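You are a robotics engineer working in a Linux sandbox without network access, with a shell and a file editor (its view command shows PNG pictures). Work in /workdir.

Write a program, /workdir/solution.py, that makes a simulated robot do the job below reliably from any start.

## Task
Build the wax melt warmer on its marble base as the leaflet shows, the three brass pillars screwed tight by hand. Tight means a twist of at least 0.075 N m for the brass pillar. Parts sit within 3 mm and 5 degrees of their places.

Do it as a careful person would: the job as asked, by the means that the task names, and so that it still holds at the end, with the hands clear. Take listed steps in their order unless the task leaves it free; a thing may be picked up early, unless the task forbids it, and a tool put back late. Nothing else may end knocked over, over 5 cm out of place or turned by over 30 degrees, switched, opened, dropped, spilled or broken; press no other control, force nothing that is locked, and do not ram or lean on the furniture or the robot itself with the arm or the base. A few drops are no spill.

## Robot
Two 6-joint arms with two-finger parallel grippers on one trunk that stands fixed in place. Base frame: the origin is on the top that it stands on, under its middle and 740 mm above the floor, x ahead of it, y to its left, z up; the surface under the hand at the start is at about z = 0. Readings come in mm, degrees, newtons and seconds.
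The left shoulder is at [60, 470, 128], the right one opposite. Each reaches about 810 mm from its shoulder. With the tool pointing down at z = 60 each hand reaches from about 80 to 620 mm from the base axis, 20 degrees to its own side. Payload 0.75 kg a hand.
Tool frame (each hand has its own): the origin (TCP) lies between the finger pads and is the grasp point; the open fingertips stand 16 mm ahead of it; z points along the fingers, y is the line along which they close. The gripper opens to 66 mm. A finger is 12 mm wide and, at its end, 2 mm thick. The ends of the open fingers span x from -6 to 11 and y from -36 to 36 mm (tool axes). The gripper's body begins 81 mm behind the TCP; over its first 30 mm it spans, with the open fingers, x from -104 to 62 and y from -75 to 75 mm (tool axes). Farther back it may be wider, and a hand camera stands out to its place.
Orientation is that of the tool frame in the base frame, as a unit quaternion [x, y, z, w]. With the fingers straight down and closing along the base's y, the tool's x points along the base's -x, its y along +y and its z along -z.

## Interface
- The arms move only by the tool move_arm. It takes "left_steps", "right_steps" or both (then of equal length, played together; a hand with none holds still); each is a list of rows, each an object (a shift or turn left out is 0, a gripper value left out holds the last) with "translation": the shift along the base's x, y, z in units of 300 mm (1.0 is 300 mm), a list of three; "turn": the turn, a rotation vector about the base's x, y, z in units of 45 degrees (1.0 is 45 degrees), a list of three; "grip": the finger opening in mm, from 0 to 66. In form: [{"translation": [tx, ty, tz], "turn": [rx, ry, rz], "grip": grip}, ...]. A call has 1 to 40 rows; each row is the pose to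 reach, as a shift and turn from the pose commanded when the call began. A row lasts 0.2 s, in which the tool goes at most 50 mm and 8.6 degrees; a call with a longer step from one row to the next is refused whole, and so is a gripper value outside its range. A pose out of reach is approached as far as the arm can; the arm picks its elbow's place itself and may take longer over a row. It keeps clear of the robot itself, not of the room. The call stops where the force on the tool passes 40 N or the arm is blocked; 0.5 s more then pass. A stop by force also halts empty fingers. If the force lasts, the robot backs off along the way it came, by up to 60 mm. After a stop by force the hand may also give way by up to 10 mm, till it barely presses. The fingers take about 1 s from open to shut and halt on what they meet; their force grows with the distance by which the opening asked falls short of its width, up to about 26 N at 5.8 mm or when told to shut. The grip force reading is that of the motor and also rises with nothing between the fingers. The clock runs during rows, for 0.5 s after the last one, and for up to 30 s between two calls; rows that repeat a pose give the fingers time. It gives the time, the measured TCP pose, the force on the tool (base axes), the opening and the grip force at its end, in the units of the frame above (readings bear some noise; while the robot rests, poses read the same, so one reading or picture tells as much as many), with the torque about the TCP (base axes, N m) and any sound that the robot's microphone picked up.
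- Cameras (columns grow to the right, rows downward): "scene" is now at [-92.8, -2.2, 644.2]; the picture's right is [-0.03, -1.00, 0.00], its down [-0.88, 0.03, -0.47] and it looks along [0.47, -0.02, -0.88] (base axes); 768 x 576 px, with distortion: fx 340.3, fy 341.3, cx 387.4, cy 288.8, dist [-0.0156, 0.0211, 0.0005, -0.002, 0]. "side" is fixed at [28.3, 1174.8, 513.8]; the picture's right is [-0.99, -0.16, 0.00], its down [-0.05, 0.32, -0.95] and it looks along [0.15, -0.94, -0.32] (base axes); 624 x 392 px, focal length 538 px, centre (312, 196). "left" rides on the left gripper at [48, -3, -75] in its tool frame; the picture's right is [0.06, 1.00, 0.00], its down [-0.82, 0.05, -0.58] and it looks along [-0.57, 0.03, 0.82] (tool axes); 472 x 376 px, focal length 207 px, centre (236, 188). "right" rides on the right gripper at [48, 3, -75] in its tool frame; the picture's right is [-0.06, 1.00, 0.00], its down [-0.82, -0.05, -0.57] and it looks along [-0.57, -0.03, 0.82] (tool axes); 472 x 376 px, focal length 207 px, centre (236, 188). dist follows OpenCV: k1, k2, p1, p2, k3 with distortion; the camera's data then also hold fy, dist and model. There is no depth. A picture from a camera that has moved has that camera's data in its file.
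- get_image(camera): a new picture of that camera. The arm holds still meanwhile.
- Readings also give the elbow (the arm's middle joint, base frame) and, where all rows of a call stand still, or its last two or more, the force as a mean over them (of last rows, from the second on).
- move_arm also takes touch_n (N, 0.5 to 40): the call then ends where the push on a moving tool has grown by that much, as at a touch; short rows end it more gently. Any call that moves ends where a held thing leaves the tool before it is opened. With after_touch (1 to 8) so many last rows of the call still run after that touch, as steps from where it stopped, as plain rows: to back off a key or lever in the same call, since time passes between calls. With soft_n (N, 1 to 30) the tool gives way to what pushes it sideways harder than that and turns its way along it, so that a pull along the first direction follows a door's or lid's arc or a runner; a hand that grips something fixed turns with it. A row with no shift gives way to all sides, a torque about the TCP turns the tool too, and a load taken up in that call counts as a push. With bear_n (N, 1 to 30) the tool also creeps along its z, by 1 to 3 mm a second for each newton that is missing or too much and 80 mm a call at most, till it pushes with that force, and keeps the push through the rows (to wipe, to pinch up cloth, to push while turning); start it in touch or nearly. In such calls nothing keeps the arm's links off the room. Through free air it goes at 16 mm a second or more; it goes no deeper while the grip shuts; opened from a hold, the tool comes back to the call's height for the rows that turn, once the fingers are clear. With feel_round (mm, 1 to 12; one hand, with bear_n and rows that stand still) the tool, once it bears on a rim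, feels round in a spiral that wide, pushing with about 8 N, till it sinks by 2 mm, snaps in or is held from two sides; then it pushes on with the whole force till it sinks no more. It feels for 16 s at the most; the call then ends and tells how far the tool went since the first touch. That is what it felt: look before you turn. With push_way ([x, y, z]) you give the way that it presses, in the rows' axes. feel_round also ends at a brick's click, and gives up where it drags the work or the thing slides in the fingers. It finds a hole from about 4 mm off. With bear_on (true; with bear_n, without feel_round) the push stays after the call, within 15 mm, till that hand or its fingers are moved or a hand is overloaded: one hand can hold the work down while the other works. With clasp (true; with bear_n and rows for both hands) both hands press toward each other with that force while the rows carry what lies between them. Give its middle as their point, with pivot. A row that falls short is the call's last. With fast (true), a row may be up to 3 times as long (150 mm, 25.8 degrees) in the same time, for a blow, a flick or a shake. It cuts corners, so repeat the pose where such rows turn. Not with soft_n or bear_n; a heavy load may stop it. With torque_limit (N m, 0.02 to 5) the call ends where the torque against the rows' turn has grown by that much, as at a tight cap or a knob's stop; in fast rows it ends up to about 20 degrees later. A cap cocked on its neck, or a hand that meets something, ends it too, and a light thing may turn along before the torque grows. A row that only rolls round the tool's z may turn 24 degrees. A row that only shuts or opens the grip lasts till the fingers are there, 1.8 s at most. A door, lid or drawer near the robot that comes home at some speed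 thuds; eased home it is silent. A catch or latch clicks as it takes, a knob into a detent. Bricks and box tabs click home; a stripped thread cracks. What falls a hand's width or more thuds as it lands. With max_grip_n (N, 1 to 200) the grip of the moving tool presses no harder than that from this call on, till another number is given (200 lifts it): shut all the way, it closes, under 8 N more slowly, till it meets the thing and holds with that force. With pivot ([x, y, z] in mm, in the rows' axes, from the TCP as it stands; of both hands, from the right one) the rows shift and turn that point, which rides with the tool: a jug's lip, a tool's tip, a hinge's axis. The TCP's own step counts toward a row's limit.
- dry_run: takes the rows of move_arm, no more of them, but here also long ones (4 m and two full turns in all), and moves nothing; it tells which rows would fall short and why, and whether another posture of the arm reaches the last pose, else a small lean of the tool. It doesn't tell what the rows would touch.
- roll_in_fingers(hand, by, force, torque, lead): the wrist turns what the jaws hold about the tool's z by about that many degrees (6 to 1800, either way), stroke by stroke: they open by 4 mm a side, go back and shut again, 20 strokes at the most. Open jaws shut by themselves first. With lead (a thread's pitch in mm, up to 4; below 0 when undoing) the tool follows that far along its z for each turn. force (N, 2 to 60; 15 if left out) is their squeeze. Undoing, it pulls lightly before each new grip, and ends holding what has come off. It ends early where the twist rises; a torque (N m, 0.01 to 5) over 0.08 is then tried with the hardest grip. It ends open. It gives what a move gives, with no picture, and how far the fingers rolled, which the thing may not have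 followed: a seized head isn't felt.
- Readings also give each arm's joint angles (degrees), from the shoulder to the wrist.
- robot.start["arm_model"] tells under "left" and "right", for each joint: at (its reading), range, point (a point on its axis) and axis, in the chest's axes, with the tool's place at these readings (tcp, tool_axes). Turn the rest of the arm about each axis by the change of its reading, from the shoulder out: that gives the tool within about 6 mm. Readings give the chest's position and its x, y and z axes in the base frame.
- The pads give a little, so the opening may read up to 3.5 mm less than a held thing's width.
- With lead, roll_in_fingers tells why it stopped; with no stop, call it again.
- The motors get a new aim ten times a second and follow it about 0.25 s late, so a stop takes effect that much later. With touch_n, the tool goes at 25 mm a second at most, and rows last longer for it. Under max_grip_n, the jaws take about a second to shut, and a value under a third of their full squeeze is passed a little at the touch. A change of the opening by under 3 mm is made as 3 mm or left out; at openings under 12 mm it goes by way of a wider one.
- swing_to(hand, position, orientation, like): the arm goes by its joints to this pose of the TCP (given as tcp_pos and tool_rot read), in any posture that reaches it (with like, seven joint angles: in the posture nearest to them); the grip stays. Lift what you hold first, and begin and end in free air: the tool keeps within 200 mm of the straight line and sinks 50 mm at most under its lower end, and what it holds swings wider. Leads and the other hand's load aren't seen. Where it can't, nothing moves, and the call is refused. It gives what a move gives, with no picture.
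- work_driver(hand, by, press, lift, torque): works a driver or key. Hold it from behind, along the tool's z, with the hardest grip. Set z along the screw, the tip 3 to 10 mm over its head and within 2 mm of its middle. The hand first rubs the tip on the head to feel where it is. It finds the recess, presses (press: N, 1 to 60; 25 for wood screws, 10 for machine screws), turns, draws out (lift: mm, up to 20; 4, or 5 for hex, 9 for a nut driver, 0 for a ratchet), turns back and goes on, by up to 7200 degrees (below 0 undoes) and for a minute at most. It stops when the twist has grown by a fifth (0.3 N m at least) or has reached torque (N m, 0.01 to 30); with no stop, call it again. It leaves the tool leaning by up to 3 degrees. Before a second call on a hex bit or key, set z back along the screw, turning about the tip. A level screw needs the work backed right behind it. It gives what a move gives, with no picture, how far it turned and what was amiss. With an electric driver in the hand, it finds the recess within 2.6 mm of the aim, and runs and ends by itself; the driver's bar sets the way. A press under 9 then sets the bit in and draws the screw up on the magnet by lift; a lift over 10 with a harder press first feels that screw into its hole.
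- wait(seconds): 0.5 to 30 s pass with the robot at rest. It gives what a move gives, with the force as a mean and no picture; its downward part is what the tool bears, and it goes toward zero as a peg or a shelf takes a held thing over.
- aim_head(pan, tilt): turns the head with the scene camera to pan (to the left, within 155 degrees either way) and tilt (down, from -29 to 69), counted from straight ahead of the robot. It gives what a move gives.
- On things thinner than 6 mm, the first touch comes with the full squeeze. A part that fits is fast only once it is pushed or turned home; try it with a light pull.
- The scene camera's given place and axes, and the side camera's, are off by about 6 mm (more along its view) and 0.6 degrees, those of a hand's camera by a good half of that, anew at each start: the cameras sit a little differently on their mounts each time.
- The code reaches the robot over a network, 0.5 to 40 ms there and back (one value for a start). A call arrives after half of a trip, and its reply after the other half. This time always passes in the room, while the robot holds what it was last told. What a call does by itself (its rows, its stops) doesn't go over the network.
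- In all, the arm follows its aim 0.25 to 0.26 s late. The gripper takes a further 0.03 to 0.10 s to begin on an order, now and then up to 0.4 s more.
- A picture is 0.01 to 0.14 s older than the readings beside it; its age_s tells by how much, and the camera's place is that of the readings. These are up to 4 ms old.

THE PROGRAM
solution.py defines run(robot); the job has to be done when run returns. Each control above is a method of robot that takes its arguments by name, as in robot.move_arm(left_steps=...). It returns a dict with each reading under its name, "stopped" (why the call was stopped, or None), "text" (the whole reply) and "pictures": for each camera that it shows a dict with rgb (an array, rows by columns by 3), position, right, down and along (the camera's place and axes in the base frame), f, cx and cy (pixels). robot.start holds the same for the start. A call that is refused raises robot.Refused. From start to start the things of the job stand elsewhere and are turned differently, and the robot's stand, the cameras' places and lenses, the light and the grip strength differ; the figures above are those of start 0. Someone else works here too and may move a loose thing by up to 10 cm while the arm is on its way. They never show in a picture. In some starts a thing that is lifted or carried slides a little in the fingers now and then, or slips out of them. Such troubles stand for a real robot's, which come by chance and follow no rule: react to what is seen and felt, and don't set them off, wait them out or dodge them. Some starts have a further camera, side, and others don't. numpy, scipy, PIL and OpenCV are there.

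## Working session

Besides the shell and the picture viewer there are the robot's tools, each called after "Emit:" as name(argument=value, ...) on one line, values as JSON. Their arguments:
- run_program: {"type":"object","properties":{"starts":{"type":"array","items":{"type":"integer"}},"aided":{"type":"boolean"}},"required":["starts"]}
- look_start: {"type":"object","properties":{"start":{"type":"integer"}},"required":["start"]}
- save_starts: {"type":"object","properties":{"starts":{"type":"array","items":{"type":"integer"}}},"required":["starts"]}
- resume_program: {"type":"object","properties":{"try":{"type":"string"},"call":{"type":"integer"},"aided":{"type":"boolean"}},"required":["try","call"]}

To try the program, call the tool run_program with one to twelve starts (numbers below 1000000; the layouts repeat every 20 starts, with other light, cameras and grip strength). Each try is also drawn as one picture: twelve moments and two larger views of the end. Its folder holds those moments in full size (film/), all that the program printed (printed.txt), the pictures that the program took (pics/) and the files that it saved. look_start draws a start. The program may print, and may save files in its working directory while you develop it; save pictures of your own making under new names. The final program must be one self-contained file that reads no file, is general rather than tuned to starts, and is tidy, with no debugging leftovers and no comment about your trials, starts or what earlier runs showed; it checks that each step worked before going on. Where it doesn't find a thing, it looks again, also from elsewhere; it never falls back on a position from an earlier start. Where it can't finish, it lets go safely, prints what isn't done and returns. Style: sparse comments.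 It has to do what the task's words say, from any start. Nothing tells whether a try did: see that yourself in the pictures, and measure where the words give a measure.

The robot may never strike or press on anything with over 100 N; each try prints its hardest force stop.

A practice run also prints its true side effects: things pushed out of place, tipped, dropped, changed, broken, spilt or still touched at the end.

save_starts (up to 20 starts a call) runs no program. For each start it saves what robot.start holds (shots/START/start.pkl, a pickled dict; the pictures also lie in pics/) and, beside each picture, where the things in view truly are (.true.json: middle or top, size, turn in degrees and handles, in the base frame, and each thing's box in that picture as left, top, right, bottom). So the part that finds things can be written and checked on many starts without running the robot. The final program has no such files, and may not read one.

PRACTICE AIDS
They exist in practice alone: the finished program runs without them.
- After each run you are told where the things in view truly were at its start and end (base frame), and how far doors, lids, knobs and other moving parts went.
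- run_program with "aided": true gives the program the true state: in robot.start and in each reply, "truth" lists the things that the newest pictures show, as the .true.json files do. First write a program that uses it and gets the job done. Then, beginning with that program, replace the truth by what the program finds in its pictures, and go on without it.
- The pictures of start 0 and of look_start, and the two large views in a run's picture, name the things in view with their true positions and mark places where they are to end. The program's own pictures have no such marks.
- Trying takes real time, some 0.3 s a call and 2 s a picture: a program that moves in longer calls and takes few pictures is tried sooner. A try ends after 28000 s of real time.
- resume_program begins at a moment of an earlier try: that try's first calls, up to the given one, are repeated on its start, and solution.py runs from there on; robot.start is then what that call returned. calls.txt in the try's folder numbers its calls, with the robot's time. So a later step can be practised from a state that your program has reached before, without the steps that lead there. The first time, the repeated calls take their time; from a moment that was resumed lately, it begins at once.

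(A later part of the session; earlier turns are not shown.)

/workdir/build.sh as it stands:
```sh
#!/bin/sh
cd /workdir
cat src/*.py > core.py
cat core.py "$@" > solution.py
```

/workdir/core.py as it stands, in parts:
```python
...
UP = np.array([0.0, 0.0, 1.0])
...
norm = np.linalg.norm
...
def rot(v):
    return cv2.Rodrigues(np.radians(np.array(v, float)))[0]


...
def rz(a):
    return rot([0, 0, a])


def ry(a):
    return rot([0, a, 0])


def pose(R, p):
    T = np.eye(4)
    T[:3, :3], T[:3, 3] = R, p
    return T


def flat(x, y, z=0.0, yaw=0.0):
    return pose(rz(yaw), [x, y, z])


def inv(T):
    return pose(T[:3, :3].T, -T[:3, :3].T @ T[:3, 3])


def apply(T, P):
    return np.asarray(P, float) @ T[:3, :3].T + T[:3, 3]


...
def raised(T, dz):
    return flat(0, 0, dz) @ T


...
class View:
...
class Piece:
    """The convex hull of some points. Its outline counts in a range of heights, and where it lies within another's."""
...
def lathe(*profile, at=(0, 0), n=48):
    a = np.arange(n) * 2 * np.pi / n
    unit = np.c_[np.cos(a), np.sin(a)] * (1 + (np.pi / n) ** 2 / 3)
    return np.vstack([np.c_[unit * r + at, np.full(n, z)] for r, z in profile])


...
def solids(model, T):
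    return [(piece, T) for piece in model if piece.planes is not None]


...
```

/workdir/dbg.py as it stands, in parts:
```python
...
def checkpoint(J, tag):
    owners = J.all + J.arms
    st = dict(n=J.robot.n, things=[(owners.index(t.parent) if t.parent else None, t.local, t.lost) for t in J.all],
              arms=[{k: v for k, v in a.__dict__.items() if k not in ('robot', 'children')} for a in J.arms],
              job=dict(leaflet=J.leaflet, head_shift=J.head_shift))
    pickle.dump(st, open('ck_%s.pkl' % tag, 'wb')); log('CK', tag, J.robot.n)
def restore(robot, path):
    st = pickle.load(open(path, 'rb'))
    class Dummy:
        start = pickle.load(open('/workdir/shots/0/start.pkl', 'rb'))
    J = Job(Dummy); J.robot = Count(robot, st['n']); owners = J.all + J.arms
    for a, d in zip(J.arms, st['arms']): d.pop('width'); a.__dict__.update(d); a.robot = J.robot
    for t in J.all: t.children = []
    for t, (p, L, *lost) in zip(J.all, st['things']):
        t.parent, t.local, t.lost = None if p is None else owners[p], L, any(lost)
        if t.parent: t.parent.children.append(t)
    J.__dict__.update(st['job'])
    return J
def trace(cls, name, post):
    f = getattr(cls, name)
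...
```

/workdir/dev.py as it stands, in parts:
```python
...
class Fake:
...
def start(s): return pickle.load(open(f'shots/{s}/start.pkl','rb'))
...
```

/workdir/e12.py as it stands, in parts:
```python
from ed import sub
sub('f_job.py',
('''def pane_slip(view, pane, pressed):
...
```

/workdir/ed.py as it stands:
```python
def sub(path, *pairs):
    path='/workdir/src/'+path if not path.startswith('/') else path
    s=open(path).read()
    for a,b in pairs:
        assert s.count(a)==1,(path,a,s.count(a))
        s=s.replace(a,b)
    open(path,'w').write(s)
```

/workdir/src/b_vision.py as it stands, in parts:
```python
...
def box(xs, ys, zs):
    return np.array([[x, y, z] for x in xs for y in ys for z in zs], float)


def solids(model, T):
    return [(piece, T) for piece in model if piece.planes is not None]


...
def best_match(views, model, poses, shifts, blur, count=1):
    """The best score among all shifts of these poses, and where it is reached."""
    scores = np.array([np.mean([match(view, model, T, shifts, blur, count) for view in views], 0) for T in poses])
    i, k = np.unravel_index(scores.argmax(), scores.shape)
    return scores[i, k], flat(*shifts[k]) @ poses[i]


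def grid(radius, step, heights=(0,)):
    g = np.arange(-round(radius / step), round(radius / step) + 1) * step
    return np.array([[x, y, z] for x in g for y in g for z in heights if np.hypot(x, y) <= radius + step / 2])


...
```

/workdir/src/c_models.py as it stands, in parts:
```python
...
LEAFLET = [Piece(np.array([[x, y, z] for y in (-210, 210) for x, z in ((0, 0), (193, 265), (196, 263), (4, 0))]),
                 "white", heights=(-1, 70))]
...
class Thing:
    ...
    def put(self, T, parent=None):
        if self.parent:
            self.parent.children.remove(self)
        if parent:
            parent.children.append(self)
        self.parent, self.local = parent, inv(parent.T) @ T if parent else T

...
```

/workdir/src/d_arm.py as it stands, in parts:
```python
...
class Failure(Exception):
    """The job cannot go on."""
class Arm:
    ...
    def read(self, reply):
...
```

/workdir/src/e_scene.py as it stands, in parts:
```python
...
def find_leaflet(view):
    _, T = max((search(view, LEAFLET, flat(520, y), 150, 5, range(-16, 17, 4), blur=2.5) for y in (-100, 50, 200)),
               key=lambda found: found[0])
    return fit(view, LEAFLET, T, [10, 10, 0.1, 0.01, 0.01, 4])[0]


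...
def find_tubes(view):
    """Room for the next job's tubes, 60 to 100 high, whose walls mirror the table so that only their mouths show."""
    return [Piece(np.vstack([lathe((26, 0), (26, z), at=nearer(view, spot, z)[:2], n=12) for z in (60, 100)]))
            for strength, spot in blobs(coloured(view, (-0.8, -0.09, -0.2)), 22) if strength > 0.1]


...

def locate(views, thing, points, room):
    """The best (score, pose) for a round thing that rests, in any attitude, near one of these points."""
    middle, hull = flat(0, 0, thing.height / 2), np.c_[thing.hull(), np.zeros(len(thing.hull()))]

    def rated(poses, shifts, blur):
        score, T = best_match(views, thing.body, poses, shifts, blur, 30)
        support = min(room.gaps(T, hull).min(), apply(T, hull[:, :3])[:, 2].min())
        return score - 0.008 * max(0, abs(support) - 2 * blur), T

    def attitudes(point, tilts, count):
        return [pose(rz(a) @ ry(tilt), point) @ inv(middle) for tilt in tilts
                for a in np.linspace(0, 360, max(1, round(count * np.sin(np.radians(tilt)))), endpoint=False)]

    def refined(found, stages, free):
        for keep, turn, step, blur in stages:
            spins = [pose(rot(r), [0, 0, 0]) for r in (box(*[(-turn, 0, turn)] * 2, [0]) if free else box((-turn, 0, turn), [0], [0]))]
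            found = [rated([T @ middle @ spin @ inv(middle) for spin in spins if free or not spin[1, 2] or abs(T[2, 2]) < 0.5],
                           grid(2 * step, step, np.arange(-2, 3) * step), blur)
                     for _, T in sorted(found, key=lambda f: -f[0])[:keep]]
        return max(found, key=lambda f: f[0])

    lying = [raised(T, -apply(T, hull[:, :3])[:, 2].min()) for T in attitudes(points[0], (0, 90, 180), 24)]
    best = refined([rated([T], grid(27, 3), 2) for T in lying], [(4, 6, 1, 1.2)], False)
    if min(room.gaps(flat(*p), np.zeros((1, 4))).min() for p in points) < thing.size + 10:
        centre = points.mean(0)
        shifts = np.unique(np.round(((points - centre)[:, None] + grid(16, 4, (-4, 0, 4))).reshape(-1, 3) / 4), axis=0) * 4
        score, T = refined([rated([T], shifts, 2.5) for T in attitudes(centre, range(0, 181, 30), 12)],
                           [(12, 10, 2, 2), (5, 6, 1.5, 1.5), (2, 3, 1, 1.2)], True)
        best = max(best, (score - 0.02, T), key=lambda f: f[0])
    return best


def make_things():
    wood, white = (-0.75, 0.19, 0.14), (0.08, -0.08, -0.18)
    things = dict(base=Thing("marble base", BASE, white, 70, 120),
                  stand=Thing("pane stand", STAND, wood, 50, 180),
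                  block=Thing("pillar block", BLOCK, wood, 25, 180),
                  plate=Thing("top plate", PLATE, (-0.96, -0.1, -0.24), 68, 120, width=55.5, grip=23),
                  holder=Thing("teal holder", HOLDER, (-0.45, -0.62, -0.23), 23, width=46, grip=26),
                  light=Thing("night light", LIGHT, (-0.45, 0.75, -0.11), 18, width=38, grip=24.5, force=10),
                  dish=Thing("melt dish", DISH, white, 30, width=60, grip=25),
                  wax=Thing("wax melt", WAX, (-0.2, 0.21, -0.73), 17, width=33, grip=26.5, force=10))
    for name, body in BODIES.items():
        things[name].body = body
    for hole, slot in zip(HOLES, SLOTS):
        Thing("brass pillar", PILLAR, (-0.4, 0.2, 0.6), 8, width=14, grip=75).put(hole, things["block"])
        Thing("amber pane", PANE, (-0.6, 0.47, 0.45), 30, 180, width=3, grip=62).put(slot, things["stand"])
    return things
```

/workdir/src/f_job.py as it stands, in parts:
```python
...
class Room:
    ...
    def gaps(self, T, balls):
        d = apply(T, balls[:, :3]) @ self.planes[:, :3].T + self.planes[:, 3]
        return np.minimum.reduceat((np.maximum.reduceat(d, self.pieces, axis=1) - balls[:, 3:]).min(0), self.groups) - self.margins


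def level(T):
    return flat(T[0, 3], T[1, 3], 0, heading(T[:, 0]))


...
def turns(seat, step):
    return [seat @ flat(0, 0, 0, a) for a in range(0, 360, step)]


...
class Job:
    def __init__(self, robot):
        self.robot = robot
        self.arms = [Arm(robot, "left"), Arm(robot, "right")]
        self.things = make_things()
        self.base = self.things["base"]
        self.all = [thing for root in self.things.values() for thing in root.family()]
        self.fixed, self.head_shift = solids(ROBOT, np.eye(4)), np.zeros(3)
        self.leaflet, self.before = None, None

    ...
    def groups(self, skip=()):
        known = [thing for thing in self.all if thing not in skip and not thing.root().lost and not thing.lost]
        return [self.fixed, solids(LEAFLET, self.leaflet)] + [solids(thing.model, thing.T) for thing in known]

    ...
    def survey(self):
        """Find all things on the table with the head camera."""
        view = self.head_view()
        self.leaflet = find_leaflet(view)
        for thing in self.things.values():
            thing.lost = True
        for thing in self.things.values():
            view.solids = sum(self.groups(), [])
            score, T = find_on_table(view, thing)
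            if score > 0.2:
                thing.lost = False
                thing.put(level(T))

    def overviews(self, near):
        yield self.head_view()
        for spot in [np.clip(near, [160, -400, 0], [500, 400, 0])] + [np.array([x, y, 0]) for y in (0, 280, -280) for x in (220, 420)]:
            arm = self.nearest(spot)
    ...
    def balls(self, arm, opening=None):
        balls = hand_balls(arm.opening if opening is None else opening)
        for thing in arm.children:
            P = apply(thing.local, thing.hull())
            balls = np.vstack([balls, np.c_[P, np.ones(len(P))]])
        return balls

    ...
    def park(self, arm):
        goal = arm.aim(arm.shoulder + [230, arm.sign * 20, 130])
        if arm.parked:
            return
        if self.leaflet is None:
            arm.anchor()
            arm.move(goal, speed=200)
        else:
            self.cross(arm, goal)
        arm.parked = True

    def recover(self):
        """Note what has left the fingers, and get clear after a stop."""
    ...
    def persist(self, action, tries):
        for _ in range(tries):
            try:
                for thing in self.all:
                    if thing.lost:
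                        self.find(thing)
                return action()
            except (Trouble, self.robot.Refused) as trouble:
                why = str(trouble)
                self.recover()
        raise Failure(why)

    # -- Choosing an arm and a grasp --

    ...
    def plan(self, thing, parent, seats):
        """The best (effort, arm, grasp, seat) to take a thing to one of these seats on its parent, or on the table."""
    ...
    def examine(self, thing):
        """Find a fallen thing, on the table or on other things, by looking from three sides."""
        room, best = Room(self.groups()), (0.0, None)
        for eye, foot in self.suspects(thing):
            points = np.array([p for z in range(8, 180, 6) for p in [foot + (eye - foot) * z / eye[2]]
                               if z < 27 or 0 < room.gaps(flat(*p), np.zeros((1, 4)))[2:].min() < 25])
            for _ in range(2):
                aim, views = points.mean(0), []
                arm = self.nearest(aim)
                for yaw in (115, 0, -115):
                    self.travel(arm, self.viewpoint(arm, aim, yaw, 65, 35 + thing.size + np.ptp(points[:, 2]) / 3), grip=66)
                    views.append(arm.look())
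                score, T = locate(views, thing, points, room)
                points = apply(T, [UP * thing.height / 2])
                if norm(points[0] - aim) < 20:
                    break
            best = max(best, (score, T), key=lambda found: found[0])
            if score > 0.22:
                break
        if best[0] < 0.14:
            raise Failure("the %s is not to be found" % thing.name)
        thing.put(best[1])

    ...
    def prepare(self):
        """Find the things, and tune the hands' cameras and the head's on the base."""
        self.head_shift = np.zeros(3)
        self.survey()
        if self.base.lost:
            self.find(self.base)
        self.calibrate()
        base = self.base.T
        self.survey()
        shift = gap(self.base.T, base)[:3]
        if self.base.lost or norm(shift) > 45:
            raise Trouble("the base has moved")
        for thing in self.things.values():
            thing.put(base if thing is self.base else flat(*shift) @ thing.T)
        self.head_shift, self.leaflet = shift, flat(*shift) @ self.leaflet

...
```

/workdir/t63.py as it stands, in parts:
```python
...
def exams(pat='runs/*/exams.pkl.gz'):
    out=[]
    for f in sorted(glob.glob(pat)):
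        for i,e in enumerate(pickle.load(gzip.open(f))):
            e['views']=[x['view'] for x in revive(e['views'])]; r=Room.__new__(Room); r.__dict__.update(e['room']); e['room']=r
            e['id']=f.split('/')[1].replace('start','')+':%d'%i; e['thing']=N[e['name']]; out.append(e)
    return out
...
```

```bash
cd /workdir; python3 - <<'E'
from ed import sub
sub('e_scene.py',("(-0.8, -0.09, -0.2)), 22) if strength > 0.1]","(-0.65, -0.08, -0.15)), 20) if strength > 0.15]"))
sub('f_job.py',("self.leaflet, self.before = None, None","self.scenery, self.before = [], None"),
("[self.fixed, solids(LEAFLET, self.leaflet)] +","[self.fixed, self.scenery] +"),
("self.leaflet = find_leaflet(view)","self.scenery = solids(LEAFLET, find_leaflet(view))"),
("""                thing.put(level(T))

    def overviews""","""                thing.put(level(T))
        view.solids = sum(self.groups(), [])
        self.scenery += solids(find_tubes(view), np.eye(4))

    def overviews"""),
("if self.leaflet is None:","if not self.scenery:"),
("self.head_shift, self.leaflet = shift, flat(*shift) @ self.leaflet","self.head_shift, self.scenery = shift, [(piece, flat(*shift) @ T) for piece, T in self.scenery]"))
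sub('/workdir/dbg.py',("job=dict(leaflet=J.leaflet, head_shift=J.head_shift))","job=dict(scenery=[(p.P, T) for p, T in J.scenery], head_shift=J.head_shift))"),
("    J.__dict__.update(st['job'])\n","    J.__dict__.update(st['job'])\n    J.scenery = solids(LEAFLET, J.leaflet) if 'leaflet' in st['job'] else [(Piece(P), T) for P, T in J.scenery]\n"))
E
./build.sh dbg.py; cat > t69.py <<'E'
from dev import *
from PIL import Image
for d in sorted(glob.glob('runs/029_*')+glob.glob('runs/030_*')):
    f=sorted(glob.glob(d+'/pics/*scene.json'))[2]; p=json.load(open(f)); p['rgb']=np.array(Image.open(f[:-4]+'png').convert('RGB'))
    J=Job(Fake(start(0))); v=View(p); J.head_view=lambda: v; J.survey(); out=[]
    for k in (0,1):
        for n,z in (('plate',113),('dish',124)):
            th=J.things[n]; e,a,g,s=J.plan(th,J.base,turns(flat(0,0,z),th.period or 15)); out.append('%s %3d %s'%(n,e,a.side[0]) if a else 'none')
        J.scenery=J.scenery[:1]
    print(int(d.split('start')[1])%20,out)
E
python3 t69.py; python3 t63.py light
```

```text
10 ['plate  23 r', 'dish  22 r', 'plate  23 r', 'dish  22 r']
11 ['plate  27 l', 'dish  26 r', 'plate  27 l', 'dish  26 r']
13 ['plate   4 r', 'dish   2 r', 'plate   4 r', 'dish   2 r']
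14 ['plate   8 r', 'dish  19 r', 'plate   8 r', 'dish  19 r']
15 ['plate   2 r', 'dish   2 r', 'plate   2 r', 'dish   2 r']
16 ['plate  41 r', 'dish  38 r', 'plate  41 r', 'dish  38 r']
17 ['plate  22 r', 'dish  20 r', 'plate  22 r', 'dish  20 r']
19 ['plate  41 r', 'dish  35 r', 'plate  35 r', 'dish  34 r']
14 ['plate  10 r', 'dish  21 r', 'plate  10 r', 'dish  21 r']
0 ['plate  10 r', 'dish   3 r', 'plate  10 r', 'dish   3 r']
1 ['plate  50 r', 'dish   7 l', 'plate  48 r', 'dish   7 l']
2 ['plate   1 r', 'dish   3 r', 'plate   1 r', 'dish   3 r']
3 ['plate  29 r', 'dish  28 r', 'plate  29 r', 'dish  27 r']
4 ['plate  57 r', 'dish   3 l', 'plate  54 r', 'dish   3 l']
5 ['plate  14 r', 'dish  14 r', 'plate  14 r', 'dish  14 r']
6 ['plate  37 l', 'dish  44 r', 'plate  37 l', 'dish  43 r']
7 ['plate  20 l', 'dish  25 r', 'plate  20 l', 'dish  25 r']
8 ['plate  34 r', 'dish  28 r', 'plate  30 r', 'dish  28 r']
9 ['plate  27 r', 'dish  29 r', 'plate  27 r', 'dish  26 r']
10 ['plate  26 r', 'dish  25 r', 'plate  26 r', 'dish  25 r']
11 ['plate  32 l', 'dish  29 r', 'plate  32 l', 'dish  29 r']
12 ['plate  44 r', 'dish  38 r', 'plate  39 r', 'dish  38 r']
13 ['plate   5 r', 'dish   5 r', 'plate   5 r', 'dish   5 r']
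14 ['plate   5 r', 'dish  14 r', 'plate   5 r', 'dish  14 r']
```

View /workdir/v/a.png

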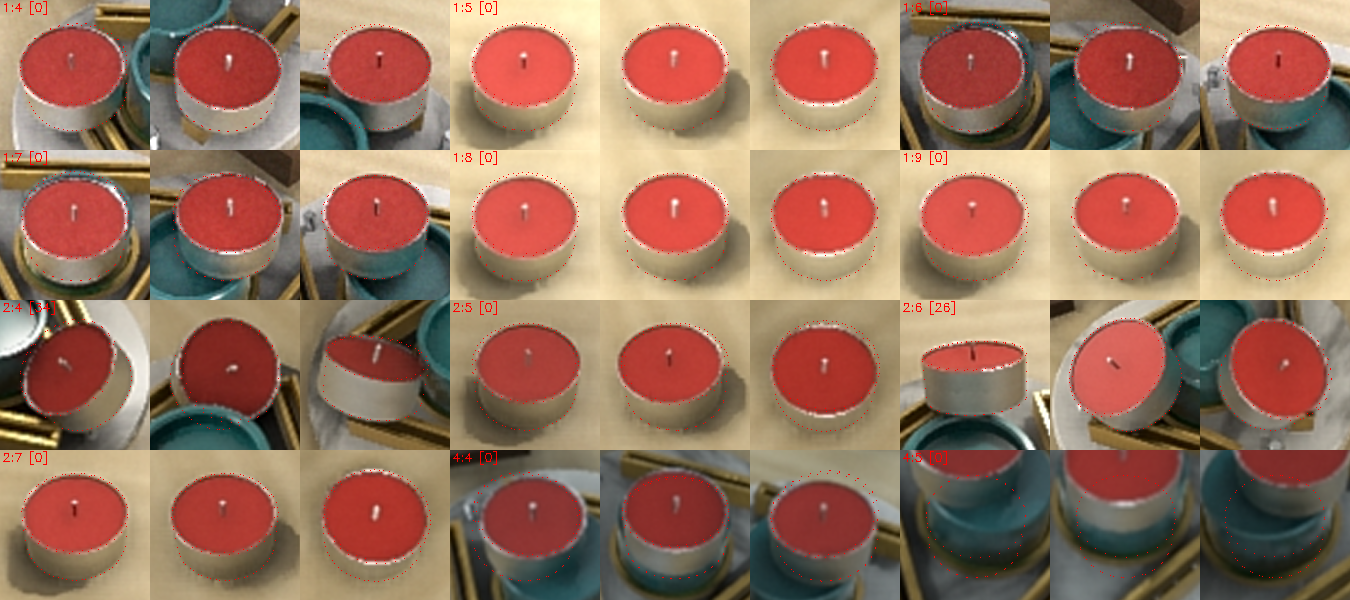

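```bash
cd /workdir; python3 - <<'E'
from ed import sub
s=open('src/e_scene.py').read()
a=s.index('def locate'); b=s.index('def make_things')
s=s[:a]+'''def locate(views, thing, points, room):
    """The best (score, pose) for a round thing that rests, in any attitude, near one of these points."""
    middle, hull = flat(0, 0, thing.height / 2), thing.hull()

    def spun(T, turn):
        return T @ middle @ pose(rot(turn), [0, 0, 0]) @ inv(middle)

    def rated(poses, shifts, blur):
        score, T = best_match(views, thing.body, poses, shifts, blur, 30)
        lowest = apply(T, hull)[:, 2].min()
        support = min(lowest, room.gaps(T, as_balls(hull)).min())
        return score - (0.03 if lowest < 5 else 0.008) * max(0, abs(support) - 2 * blur), T

    def attitudes(point, tilts, count):
        return [pose(rz(a) @ ry(tilt), point) @ inv(middle) for tilt in tilts
                for a in np.linspace(0, 360, max(1, round(count * np.sin(np.radians(tilt)))), endpoint=False)]

    def refined(found, stages):
        for keep, turn, step, blur in stages:
            spins, shifts = box((-turn, 0, turn), (-turn, 0, turn), [0]), grid(2 * step, step, np.arange(-2, 3) * step)
            found = [rated([spun(T, spin) for spin in spins], shifts, blur) for _, T in sorted(found, key=score_of)[-keep:]]
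        return max(found, key=score_of)

    lying = [raised(T, -apply(T, hull)[:, 2].min()) for T in attitudes(points[0], (0, 90, 180), 24)]
    score, T = refined([rated([T], grid(27, 3), 2) for T in lying], [(4, 6, 1, 1.2)])
    if room.gaps(np.eye(4), as_balls(points)).min() < thing.size + 10:
        centre = points.mean(0)
        shifts = np.unique(np.round(((points - centre)[:, None] + grid(16, 4, (-4, 0, 4))).reshape(-1, 3) / 4), axis=0) * 4
        perched = refined([rated([T], shifts, 2.5) for T in attitudes(centre, range(0, 181, 30), 12)],
                          [(12, 10, 2, 2), (5, 6, 1.5, 1.5), (2, 3, 1, 1.2)])
        score, T = perched if perched[0] > score + 0.02 else (score, T)
    # Which way up it is shows only in its marks, so the longer outline is favoured here.
    return score, best_match(views, thing.body, [T, spun(T, [0, 180, 0])], grid(1, 1, (-1, 0, 1)), 1.2, 200)[1]


'''+s[b:]
open('src/e_scene.py','w').write(s)
sub('b_vision.py',("def solids(model, T):","def as_balls(points, radius=0.0):\n    return np.c_[points, np.full(len(points), radius)]\n\n\ndef solids(model, T):"))
sub('f_job.py',("""            P = apply(thing.local, thing.hull())
            balls = np.vstack([balls, np.c_[P, np.ones(len(P))]])""","""            balls = np.vstack([balls, as_balls(apply(thing.local, thing.hull()), 1)])"""),
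("0 < room.gaps(flat(*p), np.zeros((1, 4)))[2:].min() < 25","0 < room.gaps(np.eye(4), as_balls([p]))[2:].min() < 25"),
("""                score, T = locate(views, thing, points, room)
                points = apply(T, [UP * thing.height / 2])
                if norm(points[0] - aim) < 20:
                    break
            best = max(best, (score, T), key=lambda found: found[0])
            if score > 0.22:
                break
""","""                score, T = locate(views, thing, points, room)
                best, points = max(best, (score, T), key=score_of), apply(T, [UP * thing.height / 2])
                if norm(points[0] - aim) < 20 or score > 0.3:
                    break
            if best[0] > 0.2:
                break
"""),
("""        for _ in range(tries):
            try:
                for thing in self.all:""","""        stops = sum(len(arm.stops) for arm in self.arms)
        for _ in range(tries):
            try:
                for thing in self.all:"""),
("""                self.recover()
        raise Failure(why)""","""                self.recover()
            if sum(len(arm.stops) for arm in self.arms) > stops + 3:
                break
        raise Failure(why)"""))
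import re
for f in ('d_arm.py','e_scene.py','f_job.py'):
    s=open('src/'+f).read()
    s=re.sub(r'key=lambda (\w+): \1\[0\]\)',r'key=score_of)',s); open('src/'+f,'w').write(s)
E
./build.sh dbg.py; grep -n "lambda" src/*.py | head -30; cat > t70.py <<'E'
from t63 import *
for e in exams():
    if e['id'].startswith('036_2') and e['name']=='wax melt' and e['id']!='036_2:13': continue
    th=e['thing']; t=time.time(); s,T=locate(e['views'],th,e['points'],e['room'])
    print(e['id'],th.name.split()[-1],'%.2f'%s,'est %3d'%np.degrees(np.arccos(np.clip(T[2,2],-1,1))),[(t['tilt'],(apply(T,UP*th.height/2)-t['centre']).round()) for t in e['truth']],'%.1f'%(T[:3,2]@e['T'][:3,2]),'%.1fs'%(time.time()-t))
E
python3 t70.py
```

```text
src/f_job.py:100:        return min(self.arms, key=lambda arm: norm(arm.shoulder - point))
src/f_job.py:241:        arm = arm if abs(yaws[arm]) < 135 else min(self.arms, key=lambda a: abs(yaws[a]))
src/f_job.py:516:            (_, arm, grasp, seat), thing = min(((self.plan(t, parent, seats), t) for t in things), key=lambda r: r[0][0])
src/f_job.py:551:        spots.sort(key=lambda T: 0.1 * abs(T[1, 3]) - min(60, room.gaps(T, ball).min()))
src/f_job.py:676:        run, arm, tilt = max(options, key=lambda o: len(o[0]) * (0.3 if o[2] else 1) - 0.2 * o[2] + 3 * (o[1] is holder))
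src/f_job.py:751:        seat = max(vacant(self.base, seats), key=lambda s: min(self.plan(t, self.base, turns(s, step))[0] for t in loose))
src/f_job.py:766:        return ([("finding the parts", lambda: self.persist(self.prepare, 4)),
src/f_job.py:767:                 ("the teal holder in the brass ring", lambda: self.stack("holder", "base", DECK, 5.5)),
src/f_job.py:768:                 ("the night light in the holder", lambda: self.stack("light", "holder", 19, 7))]
src/f_job.py:770:                + [("pane %d in its channel" % n, lambda: self.fill(PANE, CHANNELS, 180, CHANNEL_DEPTH)) for n in (1, 2, 3)]
src/f_job.py:771:                + [("the top plate on the pins", lambda: self.stack("plate", "base", DECK + 95, 10)),
src/f_job.py:772:                   ("the dish on the collar", lambda: self.stack("dish", "plate", 11, 6)),
src/f_job.py:773:                   ("the wax melt in the dish", lambda: self.stack("wax", "dish", 11, 2))])
src/f_job.py:786:                self.persist(lambda: self.park(arm), 3)
036_1:0 holder 0.43 est  18 [(18, array([-2.,  0., -2.]))] 1.0 1.7s
036_1:1 holder 0.42 est   0 [(0, array([-3., -0., -2.]))] 1.0 0.3s
036_1:2 holder 0.42 est  41 [(43, array([-3., -0., -2.]))] 1.0 1.3s
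036_1:3 holder 0.43 est   0 [(0, array([-2., -0.,  0.]))] 1.0 0.3s
036_1:4 light 0.34 est   4 [(0, array([-2., -1., -3.]))] 1.0 3.2s
036_1:5 light 0.28 est   0 [(0, array([-1.,  0., -2.]))] 1.0 0.6s
036_1:6 light 0.34 est   3 [(0, array([-1., -0., -2.]))] 1.0 3.4s
036_1:7 light 0.34 est   4 [(0, array([-1.,  1., -3.]))] 1.0 2.6s
036_1:8 light 0.28 est   6 [(0, array([-2., -3., -2.]))] 1.0 0.7s
036_1:9 light 0.28 est   6 [(0, array([-2., -2., -2.]))] 1.0 0.6s
036_1:10 plate 0.49 est   0 [(0, array([-1., -1., -3.]))] 1.0 1.0s
036_1:11 dish 0.41 est   0 [(0, array([-1., -1., -2.]))] 1.0 4.7s
036_1:12 dish 0.45 est   3 [(0, array([-1., -2., -1.]))] 1.0 2.0s
036_1:13 dish 0.46 est   0 [(0, array([-1., -1.,  0.]))] 1.0 0.6s
036_1:14 melt 0.26 est  92 [(87, array([-1.,  0., -0.]))] 1.0 2.0s
036_1:15 melt 0.24 est  90 [(87, array([-2., -1., -0.]))] -1.0 0.6s
036_1:16 melt 0.05 est 126 [(87, array([28., 20., 20.]))] 1.0 1.3s
036_1:17 melt 0.15 est  34 [(87, array([6., 2., 6.]))] 1.0 0.6s
036_1:18 melt 0.08 est  79 [(87, array([-3., -7.,  7.]))] 1.0 1.5s
036_1:19 melt 0.24 est  87 [(87, array([-2., -1., -1.]))] 1.0 0.6s
036_1:20 melt 0.32 est   6 [(0, array([-2., -1.,  2.]))] 1.0 0.2s
036_1:21 melt 0.29 est  96 [(87, array([-2.,  0., -0.]))] -1.0 1.5s
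036_1:22 melt 0.29 est  83 [(87, array([-2., -1.,  0.]))] 1.0 0.6s
036_1:23 melt 0.30 est  71 [(0, array([-0.,  1.,  1.]))] 1.0 1.3s
036_1:24 melt 0.32 est   4 [(0, array([-2.,  0.,  1.]))] 1.0 0.7s
036_1:25 melt 0.31 est 171 [(0, array([-1., -1.,  2.]))] -1.0 0.2s
036_2:0 holder 0.42 est  10 [(13, array([ 3.,  1., -2.]))] 1.0 2.1s
036_2:1 holder 0.42 est   0 [(0, array([ 3.,  0., -2.]))] 1.0 0.4s
036_2:2 holder 0.38 est  36 [(34, array([ 3.,  0., -1.]))] 1.0 1.5s
036_2:3 holder 0.42 est   0 [(0, array([ 4.,  0., -1.]))] 1.0 0.4s
036_2:4 light 0.37 est  30 [(34, array([ 3.,  1., -2.]))] 1.0 3.3s
036_2:5 light 0.28 est   6 [(0, array([ 4., -1., -3.]))] 1.0 0.6s
036_2:6 light 0.31 est  27 [(26, array([ 4., -0., -3.]))] 1.0 3.3s
036_2:7 light 0.28 est   6 [(0, array([ 6., -2., -3.]))] 1.0 0.6s
036_2:8 plate 0.50 est   0 [(0, array([ 5., -1., -1.]))] 1.0 3.7s
036_2:9 plate 0.48 est   0 [(0, array([ 5., -1., -1.]))] 1.0 1.0s
036_2:10 dish 0.38 est   0 [(0, array([ 4.,  0., -0.]))] 1.0 4.7s
036_2:11 dish 0.46 est   3 [(0, array([ 3.,  0., -0.]))] 1.0 1.9s
036_2:12 dish 0.45 est   0 [(0, array([ 4., -0.,  0.]))] 1.0 0.6s
036_2:13 melt 0.31 est  90 [(87, array([2., 0., 1.]))] 1.0 0.2s
036_4:0 holder 0.38 est   0 [(0, array([ 9., -3., -1.]))] 1.0 2.7s
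036_4:1 holder 0.40 est   0 [(0, array([ 9., -2., -1.]))] 1.0 1.2s
036_4:2 holder 0.34 est  90 [(90, array([ 8., -3., -2.]))] -1.0 1.6s
036_4:3 holder 0.31 est   8 [(180, array([ 7., -6.,  1.]))] 1.0 0.4s
036_4:4 light 0.29 est   9 [(0, array([ 6., -1., -3.]))] 1.0 3.4s
036_4:5 light 0.28 est   7 [(0, array([ 6., -2., -4.]))] -1.0 2.1s
```

```bash
cd /workdir; python3 - <<'E'
from ed import sub
sub('e_scene.py',("spins, shifts = box((-turn, 0, turn), (-turn, 0, turn), [0]), grid","spins, shifts = box({-turn, 0, turn}, {-turn, 0, turn}, [0]), grid"),
("(0, 90, 180), 24)]","(0, 90, 180), 36)]"),("[(4, 6, 1, 1.2)]","[(4, 0, 1, 1.2)]"))
E
./build.sh dbg.py; cat > t71.py <<'E'
from t63 import *
from scipy.optimize import minimize
E=[e for e in exams() if e['id'] in ('036_1:20','036_1:24','036_1:25','036_2:13','036_2:15','036_2:17','036_1:22','036_1:19')]
m=flat(0,0,10)
def sc(e,model,T,blur=1.0):
    # every view is aligned on its own
    tot=0
    for v in e['views']:
        sh=box(np.arange(-2,2.1,0.5),np.arange(-2,2.1,0.5),[0])@v.T[:3,:3].T
        tot+=max(best_match([v],model,[T@m@pose(rot(s),[0,0,0])@inv(m) for s in box((-3,0,3),(-3,0,3),[0])],sh,blur,30)[0] for _ in (0,))
    return tot/3
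for prof in [((15.5,0),(16.6,17.6),(9,20)),((15,0),(16.4,18),(3,20)),((14.5,0),(16.4,18.3),(2,20)),((15,0),(16.2,17.6),(9,19.5))]:
    model=[Piece(lathe(*prof),'purple')]
    print(prof)
    print('   ',' | '.join('%s %.3f %+.3f'%(e['id'][4:],a,a-b) for e in E for a,b in [(sc(e,model,e['T']),sc(e,model,e['T']@m@pose(ry(180),[0,0,0])@inv(m)))]))
E
python3 t71.py; python3 t70.py | grep -E "036_4|melt"
```

```text
((15.5, 0), (16.6, 17.6), (9, 20))
    1:19 0.299 +0.004 | 1:20 0.312 +0.007 | 1:22 0.303 +0.001 | 1:24 0.318 +0.003 | 1:25 0.310 +0.009 | 2:13 0.306 +0.004 | 2:15 0.321 +0.005 | 2:17 0.322 +0.004
((15, 0), (16.4, 18), (3, 20))
    1:19 0.297 +0.006 | 1:20 0.313 +0.009 | 1:22 0.300 +0.002 | 1:24 0.313 +0.009 | 1:25 0.308 +0.010 | 2:13 0.305 +0.003 | 2:15 0.320 +0.008 | 2:17 0.321 +0.005
((14.5, 0), (16.4, 18.3), (2, 20))
    1:19 0.295 +0.009 | 1:20 0.311 +0.013 | 1:22 0.294 +0.004 | 1:24 0.311 +0.014 | 1:25 0.310 +0.014 | 2:13 0.302 +0.002 | 2:15 0.315 +0.005 | 2:17 0.318 +0.004
((15, 0), (16.2, 17.6), (9, 19.5))
    1:19 0.295 +0.005 | 1:20 0.310 +0.008 | 1:22 0.293 +0.003 | 1:24 0.308 +0.006 | 1:25 0.310 +0.009 | 2:13 0.305 +0.002 | 2:15 0.318 +0.006 | 2:17 0.320 +0.004
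036_1:14 melt 0.26 est  92 [(87, array([-1.,  0., -0.]))] 1.0 2.1s
036_1:15 melt 0.24 est  90 [(87, array([-2., -1., -0.]))] -1.0 0.6s
036_1:16 melt 0.05 est 126 [(87, array([28., 20., 20.]))] 1.0 1.3s
036_1:17 melt 0.15 est  34 [(87, array([6., 2., 6.]))] 1.0 0.6s
036_1:18 melt 0.08 est  79 [(87, array([-3., -7.,  7.]))] 1.0 1.4s
036_1:19 melt 0.24 est  87 [(87, array([-2., -1., -1.]))] 1.0 0.6s
036_1:20 melt 0.32 est   0 [(0, array([-2., -1.,  2.]))] 1.0 0.2s
036_1:21 melt 0.29 est  96 [(87, array([-2.,  0., -0.]))] -1.0 1.5s
036_1:22 melt 0.29 est  83 [(87, array([-2., -1.,  0.]))] 1.0 0.7s
036_1:23 melt 0.30 est  71 [(0, array([-0.,  1.,  1.]))] 1.0 1.3s
036_1:24 melt 0.32 est   4 [(0, array([-2.,  0.,  1.]))] 1.0 0.7s
036_1:25 melt 0.31 est   0 [(0, array([-2., -1.,  2.]))] 1.0 0.2s
036_2:13 melt 0.31 est  90 [(87, array([2., 0., 1.]))] 1.0 0.2s
036_4:0 holder 0.38 est   0 [(0, array([ 9., -3., -1.]))] 1.0 2.6s
036_4:1 holder 0.40 est   0 [(0, array([ 9., -2., -1.]))] 1.0 1.2s
036_4:2 holder 0.34 est  90 [(90, array([ 8., -3., -2.]))] -1.0 1.7s
036_4:3 holder 0.35 est   0 [(180, array([ 6., -6., -1.]))] 1.0 0.4s
036_4:4 light 0.29 est   9 [(0, array([ 6., -1., -3.]))] 1.0 3.5s
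036_4:5 light 0.28 est   7 [(0, array([ 6., -2., -4.]))] -1.0 2.3s
```

```bash
cd /workdir; cat > t72.py <<'E'
from t63 import *
E=exams()
def sc(e,T,count,rad):
    return np.mean([best_match([v],e['thing'].body,[T],grid(rad,0.5)@v.T[:3,:3].T,1.0,count)[0] for v in e['views']])
for e in E:
    th=e['thing']; m=flat(0,0,th.height/2)
    if e['score']<0.2 or th.name.split()[-1] in('dish','plate','light') or (e['id'].startswith('036_2') and th.name=='wax melt' and e['id']>'036_2:16'): continue
    T=e['T']; F=T@m@pose(ry(180),[0,0,0])@inv(m)
    print(e['id'],th.name.split()[-1],'est %3d'%np.degrees(np.arccos(np.clip(T[2,2],-1,1))),[t['tilt'] for t in e['truth']],' | '.join('%+.3f'%((sc(e,T,c,r)-sc(e,F,c,r))*(c+70)/100) for r in (1,2) for c in (30,60,100,200)))
E
python3 t72.py
```

```text
036_1:0 holder est  14 [18] +0.065 | +0.093 | +0.110 | +0.128 | +0.065 | +0.093 | +0.110 | +0.128
036_1:1 holder est   0 [0] +0.085 | +0.111 | +0.128 | +0.144 | +0.085 | +0.111 | +0.128 | +0.144
036_1:2 holder est  44 [43] +0.036 | +0.054 | +0.065 | +0.076 | +0.036 | +0.054 | +0.065 | +0.076
036_1:3 holder est   0 [0] +0.083 | +0.109 | +0.125 | +0.140 | +0.083 | +0.109 | +0.125 | +0.140
036_1:14 melt est  92 [87] +0.005 | +0.004 | +0.003 | +0.002 | +0.004 | +0.003 | +0.002 | +0.002
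036_1:15 melt est  90 [87] -0.000 | -0.000 | -0.000 | -0.000 | -0.003 | -0.003 | -0.003 | -0.002
036_1:19 melt est  87 [87] +0.012 | +0.010 | +0.009 | +0.009 | +0.006 | +0.005 | +0.005 | +0.005
036_1:20 melt est   0 [0] +0.006 | +0.004 | +0.004 | +0.003 | +0.006 | +0.004 | +0.004 | +0.003
036_1:21 melt est  83 [87] +0.006 | +0.005 | +0.004 | +0.004 | +0.004 | +0.003 | +0.003 | +0.002
036_1:22 melt est  83 [87] +0.013 | +0.011 | +0.010 | +0.009 | +0.002 | +0.002 | +0.002 | +0.002
036_1:23 melt est  71 [0] +0.013 | +0.011 | +0.010 | +0.009 | +0.009 | +0.008 | +0.007 | +0.006
036_1:24 melt est   4 [0] +0.007 | +0.006 | +0.005 | +0.004 | +0.005 | +0.004 | +0.004 | +0.004
036_1:25 melt est   0 [0] +0.007 | +0.006 | +0.005 | +0.004 | +0.007 | +0.006 | +0.005 | +0.004
036_2:0 holder est  12 [13] +0.069 | +0.095 | +0.110 | +0.126 | +0.073 | +0.099 | +0.114 | +0.130
036_2:1 holder est   0 [0] +0.083 | +0.110 | +0.126 | +0.142 | +0.082 | +0.109 | +0.126 | +0.141
036_2:2 holder est  37 [34] +0.005 | +0.024 | +0.035 | +0.047 | +0.007 | +0.026 | +0.038 | +0.049
036_2:3 holder est   0 [0] +0.083 | +0.111 | +0.127 | +0.143 | +0.083 | +0.110 | +0.127 | +0.143
036_2:13 melt est  90 [87] +0.011 | +0.009 | +0.008 | +0.007 | +0.003 | +0.003 | +0.002 | +0.002
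036_2:14 melt est  90 [87] +0.010 | +0.009 | +0.008 | +0.007 | +0.004 | +0.004 | +0.003 | +0.003
036_2:15 melt est  90 [87] +0.019 | +0.017 | +0.015 | +0.014 | +0.009 | +0.008 | +0.007 | +0.007
036_2:16 melt est  90 [87] +0.008 | +0.006 | +0.006 | +0.005 | +0.004 | +0.003 | +0.003 | +0.003
036_4:0 holder est   0 [0] +0.023 | +0.044 | +0.054 | +0.063 | +0.071 | +0.090 | +0.099 | +0.106
036_4:1 holder est   0 [0] +0.040 | +0.063 | +0.076 | +0.088 | +0.074 | +0.097 | +0.110 | +0.122
036_4:2 holder est  83 [90] +0.000 | +0.008 | +0.012 | +0.016 | +0.000 | +0.008 | +0.012 | +0.016
036_4:3 holder est   0 [180] -0.066 | -0.036 | -0.017 | +0.003 | -0.060 | -0.029 | -0.010 | +0.009
```

```bash
cd /workdir; python3 - <<'E'
from ed import sub
sub('e_scene.py',("""    # Which way up it is shows only in its marks, so the longer outline is favoured here.
    return score, best_match(views, thing.body, [T, spun(T, [0, 180, 0])], grid(1, 1, (-1, 0, 1)), 1.2, 200)[1]
""","""    return score, max(T, spun(T, [0, 180, 0]), key=way_up)
"""),
("""    lying = [raised""","""    def way_up(T):
        return sum(best_match([view], thing.body, [T], grid(2, 0.5) @ view.T[:3, :3].T, 1.0, 60)[0] for view in views)

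    lying = [raised"""))
E
./build.sh dbg.py; python3 t70.py | grep -E "036_4|melt"
```

```text
036_1:14 melt 0.26 est  92 [(87, array([-1.,  0., -0.]))] 1.0 3.3s
036_1:15 melt 0.24 est  90 [(87, array([-1.,  0., -0.]))] -1.0 0.9s
036_1:16 melt 0.05 est 126 [(87, array([28., 19., 20.]))] 1.0 2.1s
036_1:17 melt 0.15 est  34 [(87, array([7., 3., 7.]))] 1.0 0.9s
036_1:18 melt 0.08 est  79 [(87, array([-3., -7.,  7.]))] 1.0 1.6s
036_1:19 melt 0.24 est  87 [(87, array([-2., -1., -1.]))] 1.0 0.7s
036_1:20 melt 0.32 est   0 [(0, array([-2., -1.,  2.]))] 1.0 0.4s
036_1:21 melt 0.29 est  83 [(87, array([-2., -1., -0.]))] 1.0 1.6s
036_1:22 melt 0.29 est  83 [(87, array([-2., -1.,  0.]))] 1.0 0.7s
036_1:23 melt 0.30 est  71 [(0, array([-0.,  1.,  1.]))] 1.0 1.5s
036_1:24 melt 0.32 est   4 [(0, array([-2.,  0.,  1.]))] 1.0 0.7s
036_1:25 melt 0.31 est   0 [(0, array([-2., -1.,  2.]))] 1.0 0.2s
036_2:13 melt 0.31 est  90 [(87, array([2., 0., 1.]))] 1.0 0.2s
036_4:0 holder 0.38 est   0 [(0, array([ 9., -3., -1.]))] 1.0 3.3s
036_4:1 holder 0.40 est   0 [(0, array([ 9., -2., -1.]))] 1.0 1.2s
036_4:2 holder 0.34 est  90 [(90, array([ 8., -3., -2.]))] -1.0 1.7s
036_4:3 holder 0.35 est 180 [(180, array([ 7., -6., -2.]))] -1.0 0.4s
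036_4:4 light 0.29 est   9 [(0, array([ 6., -1., -3.]))] 1.0 4.6s
036_4:5 light 0.28 est   7 [(0, array([ 6., -2., -4.]))] -1.0 3.1s
```

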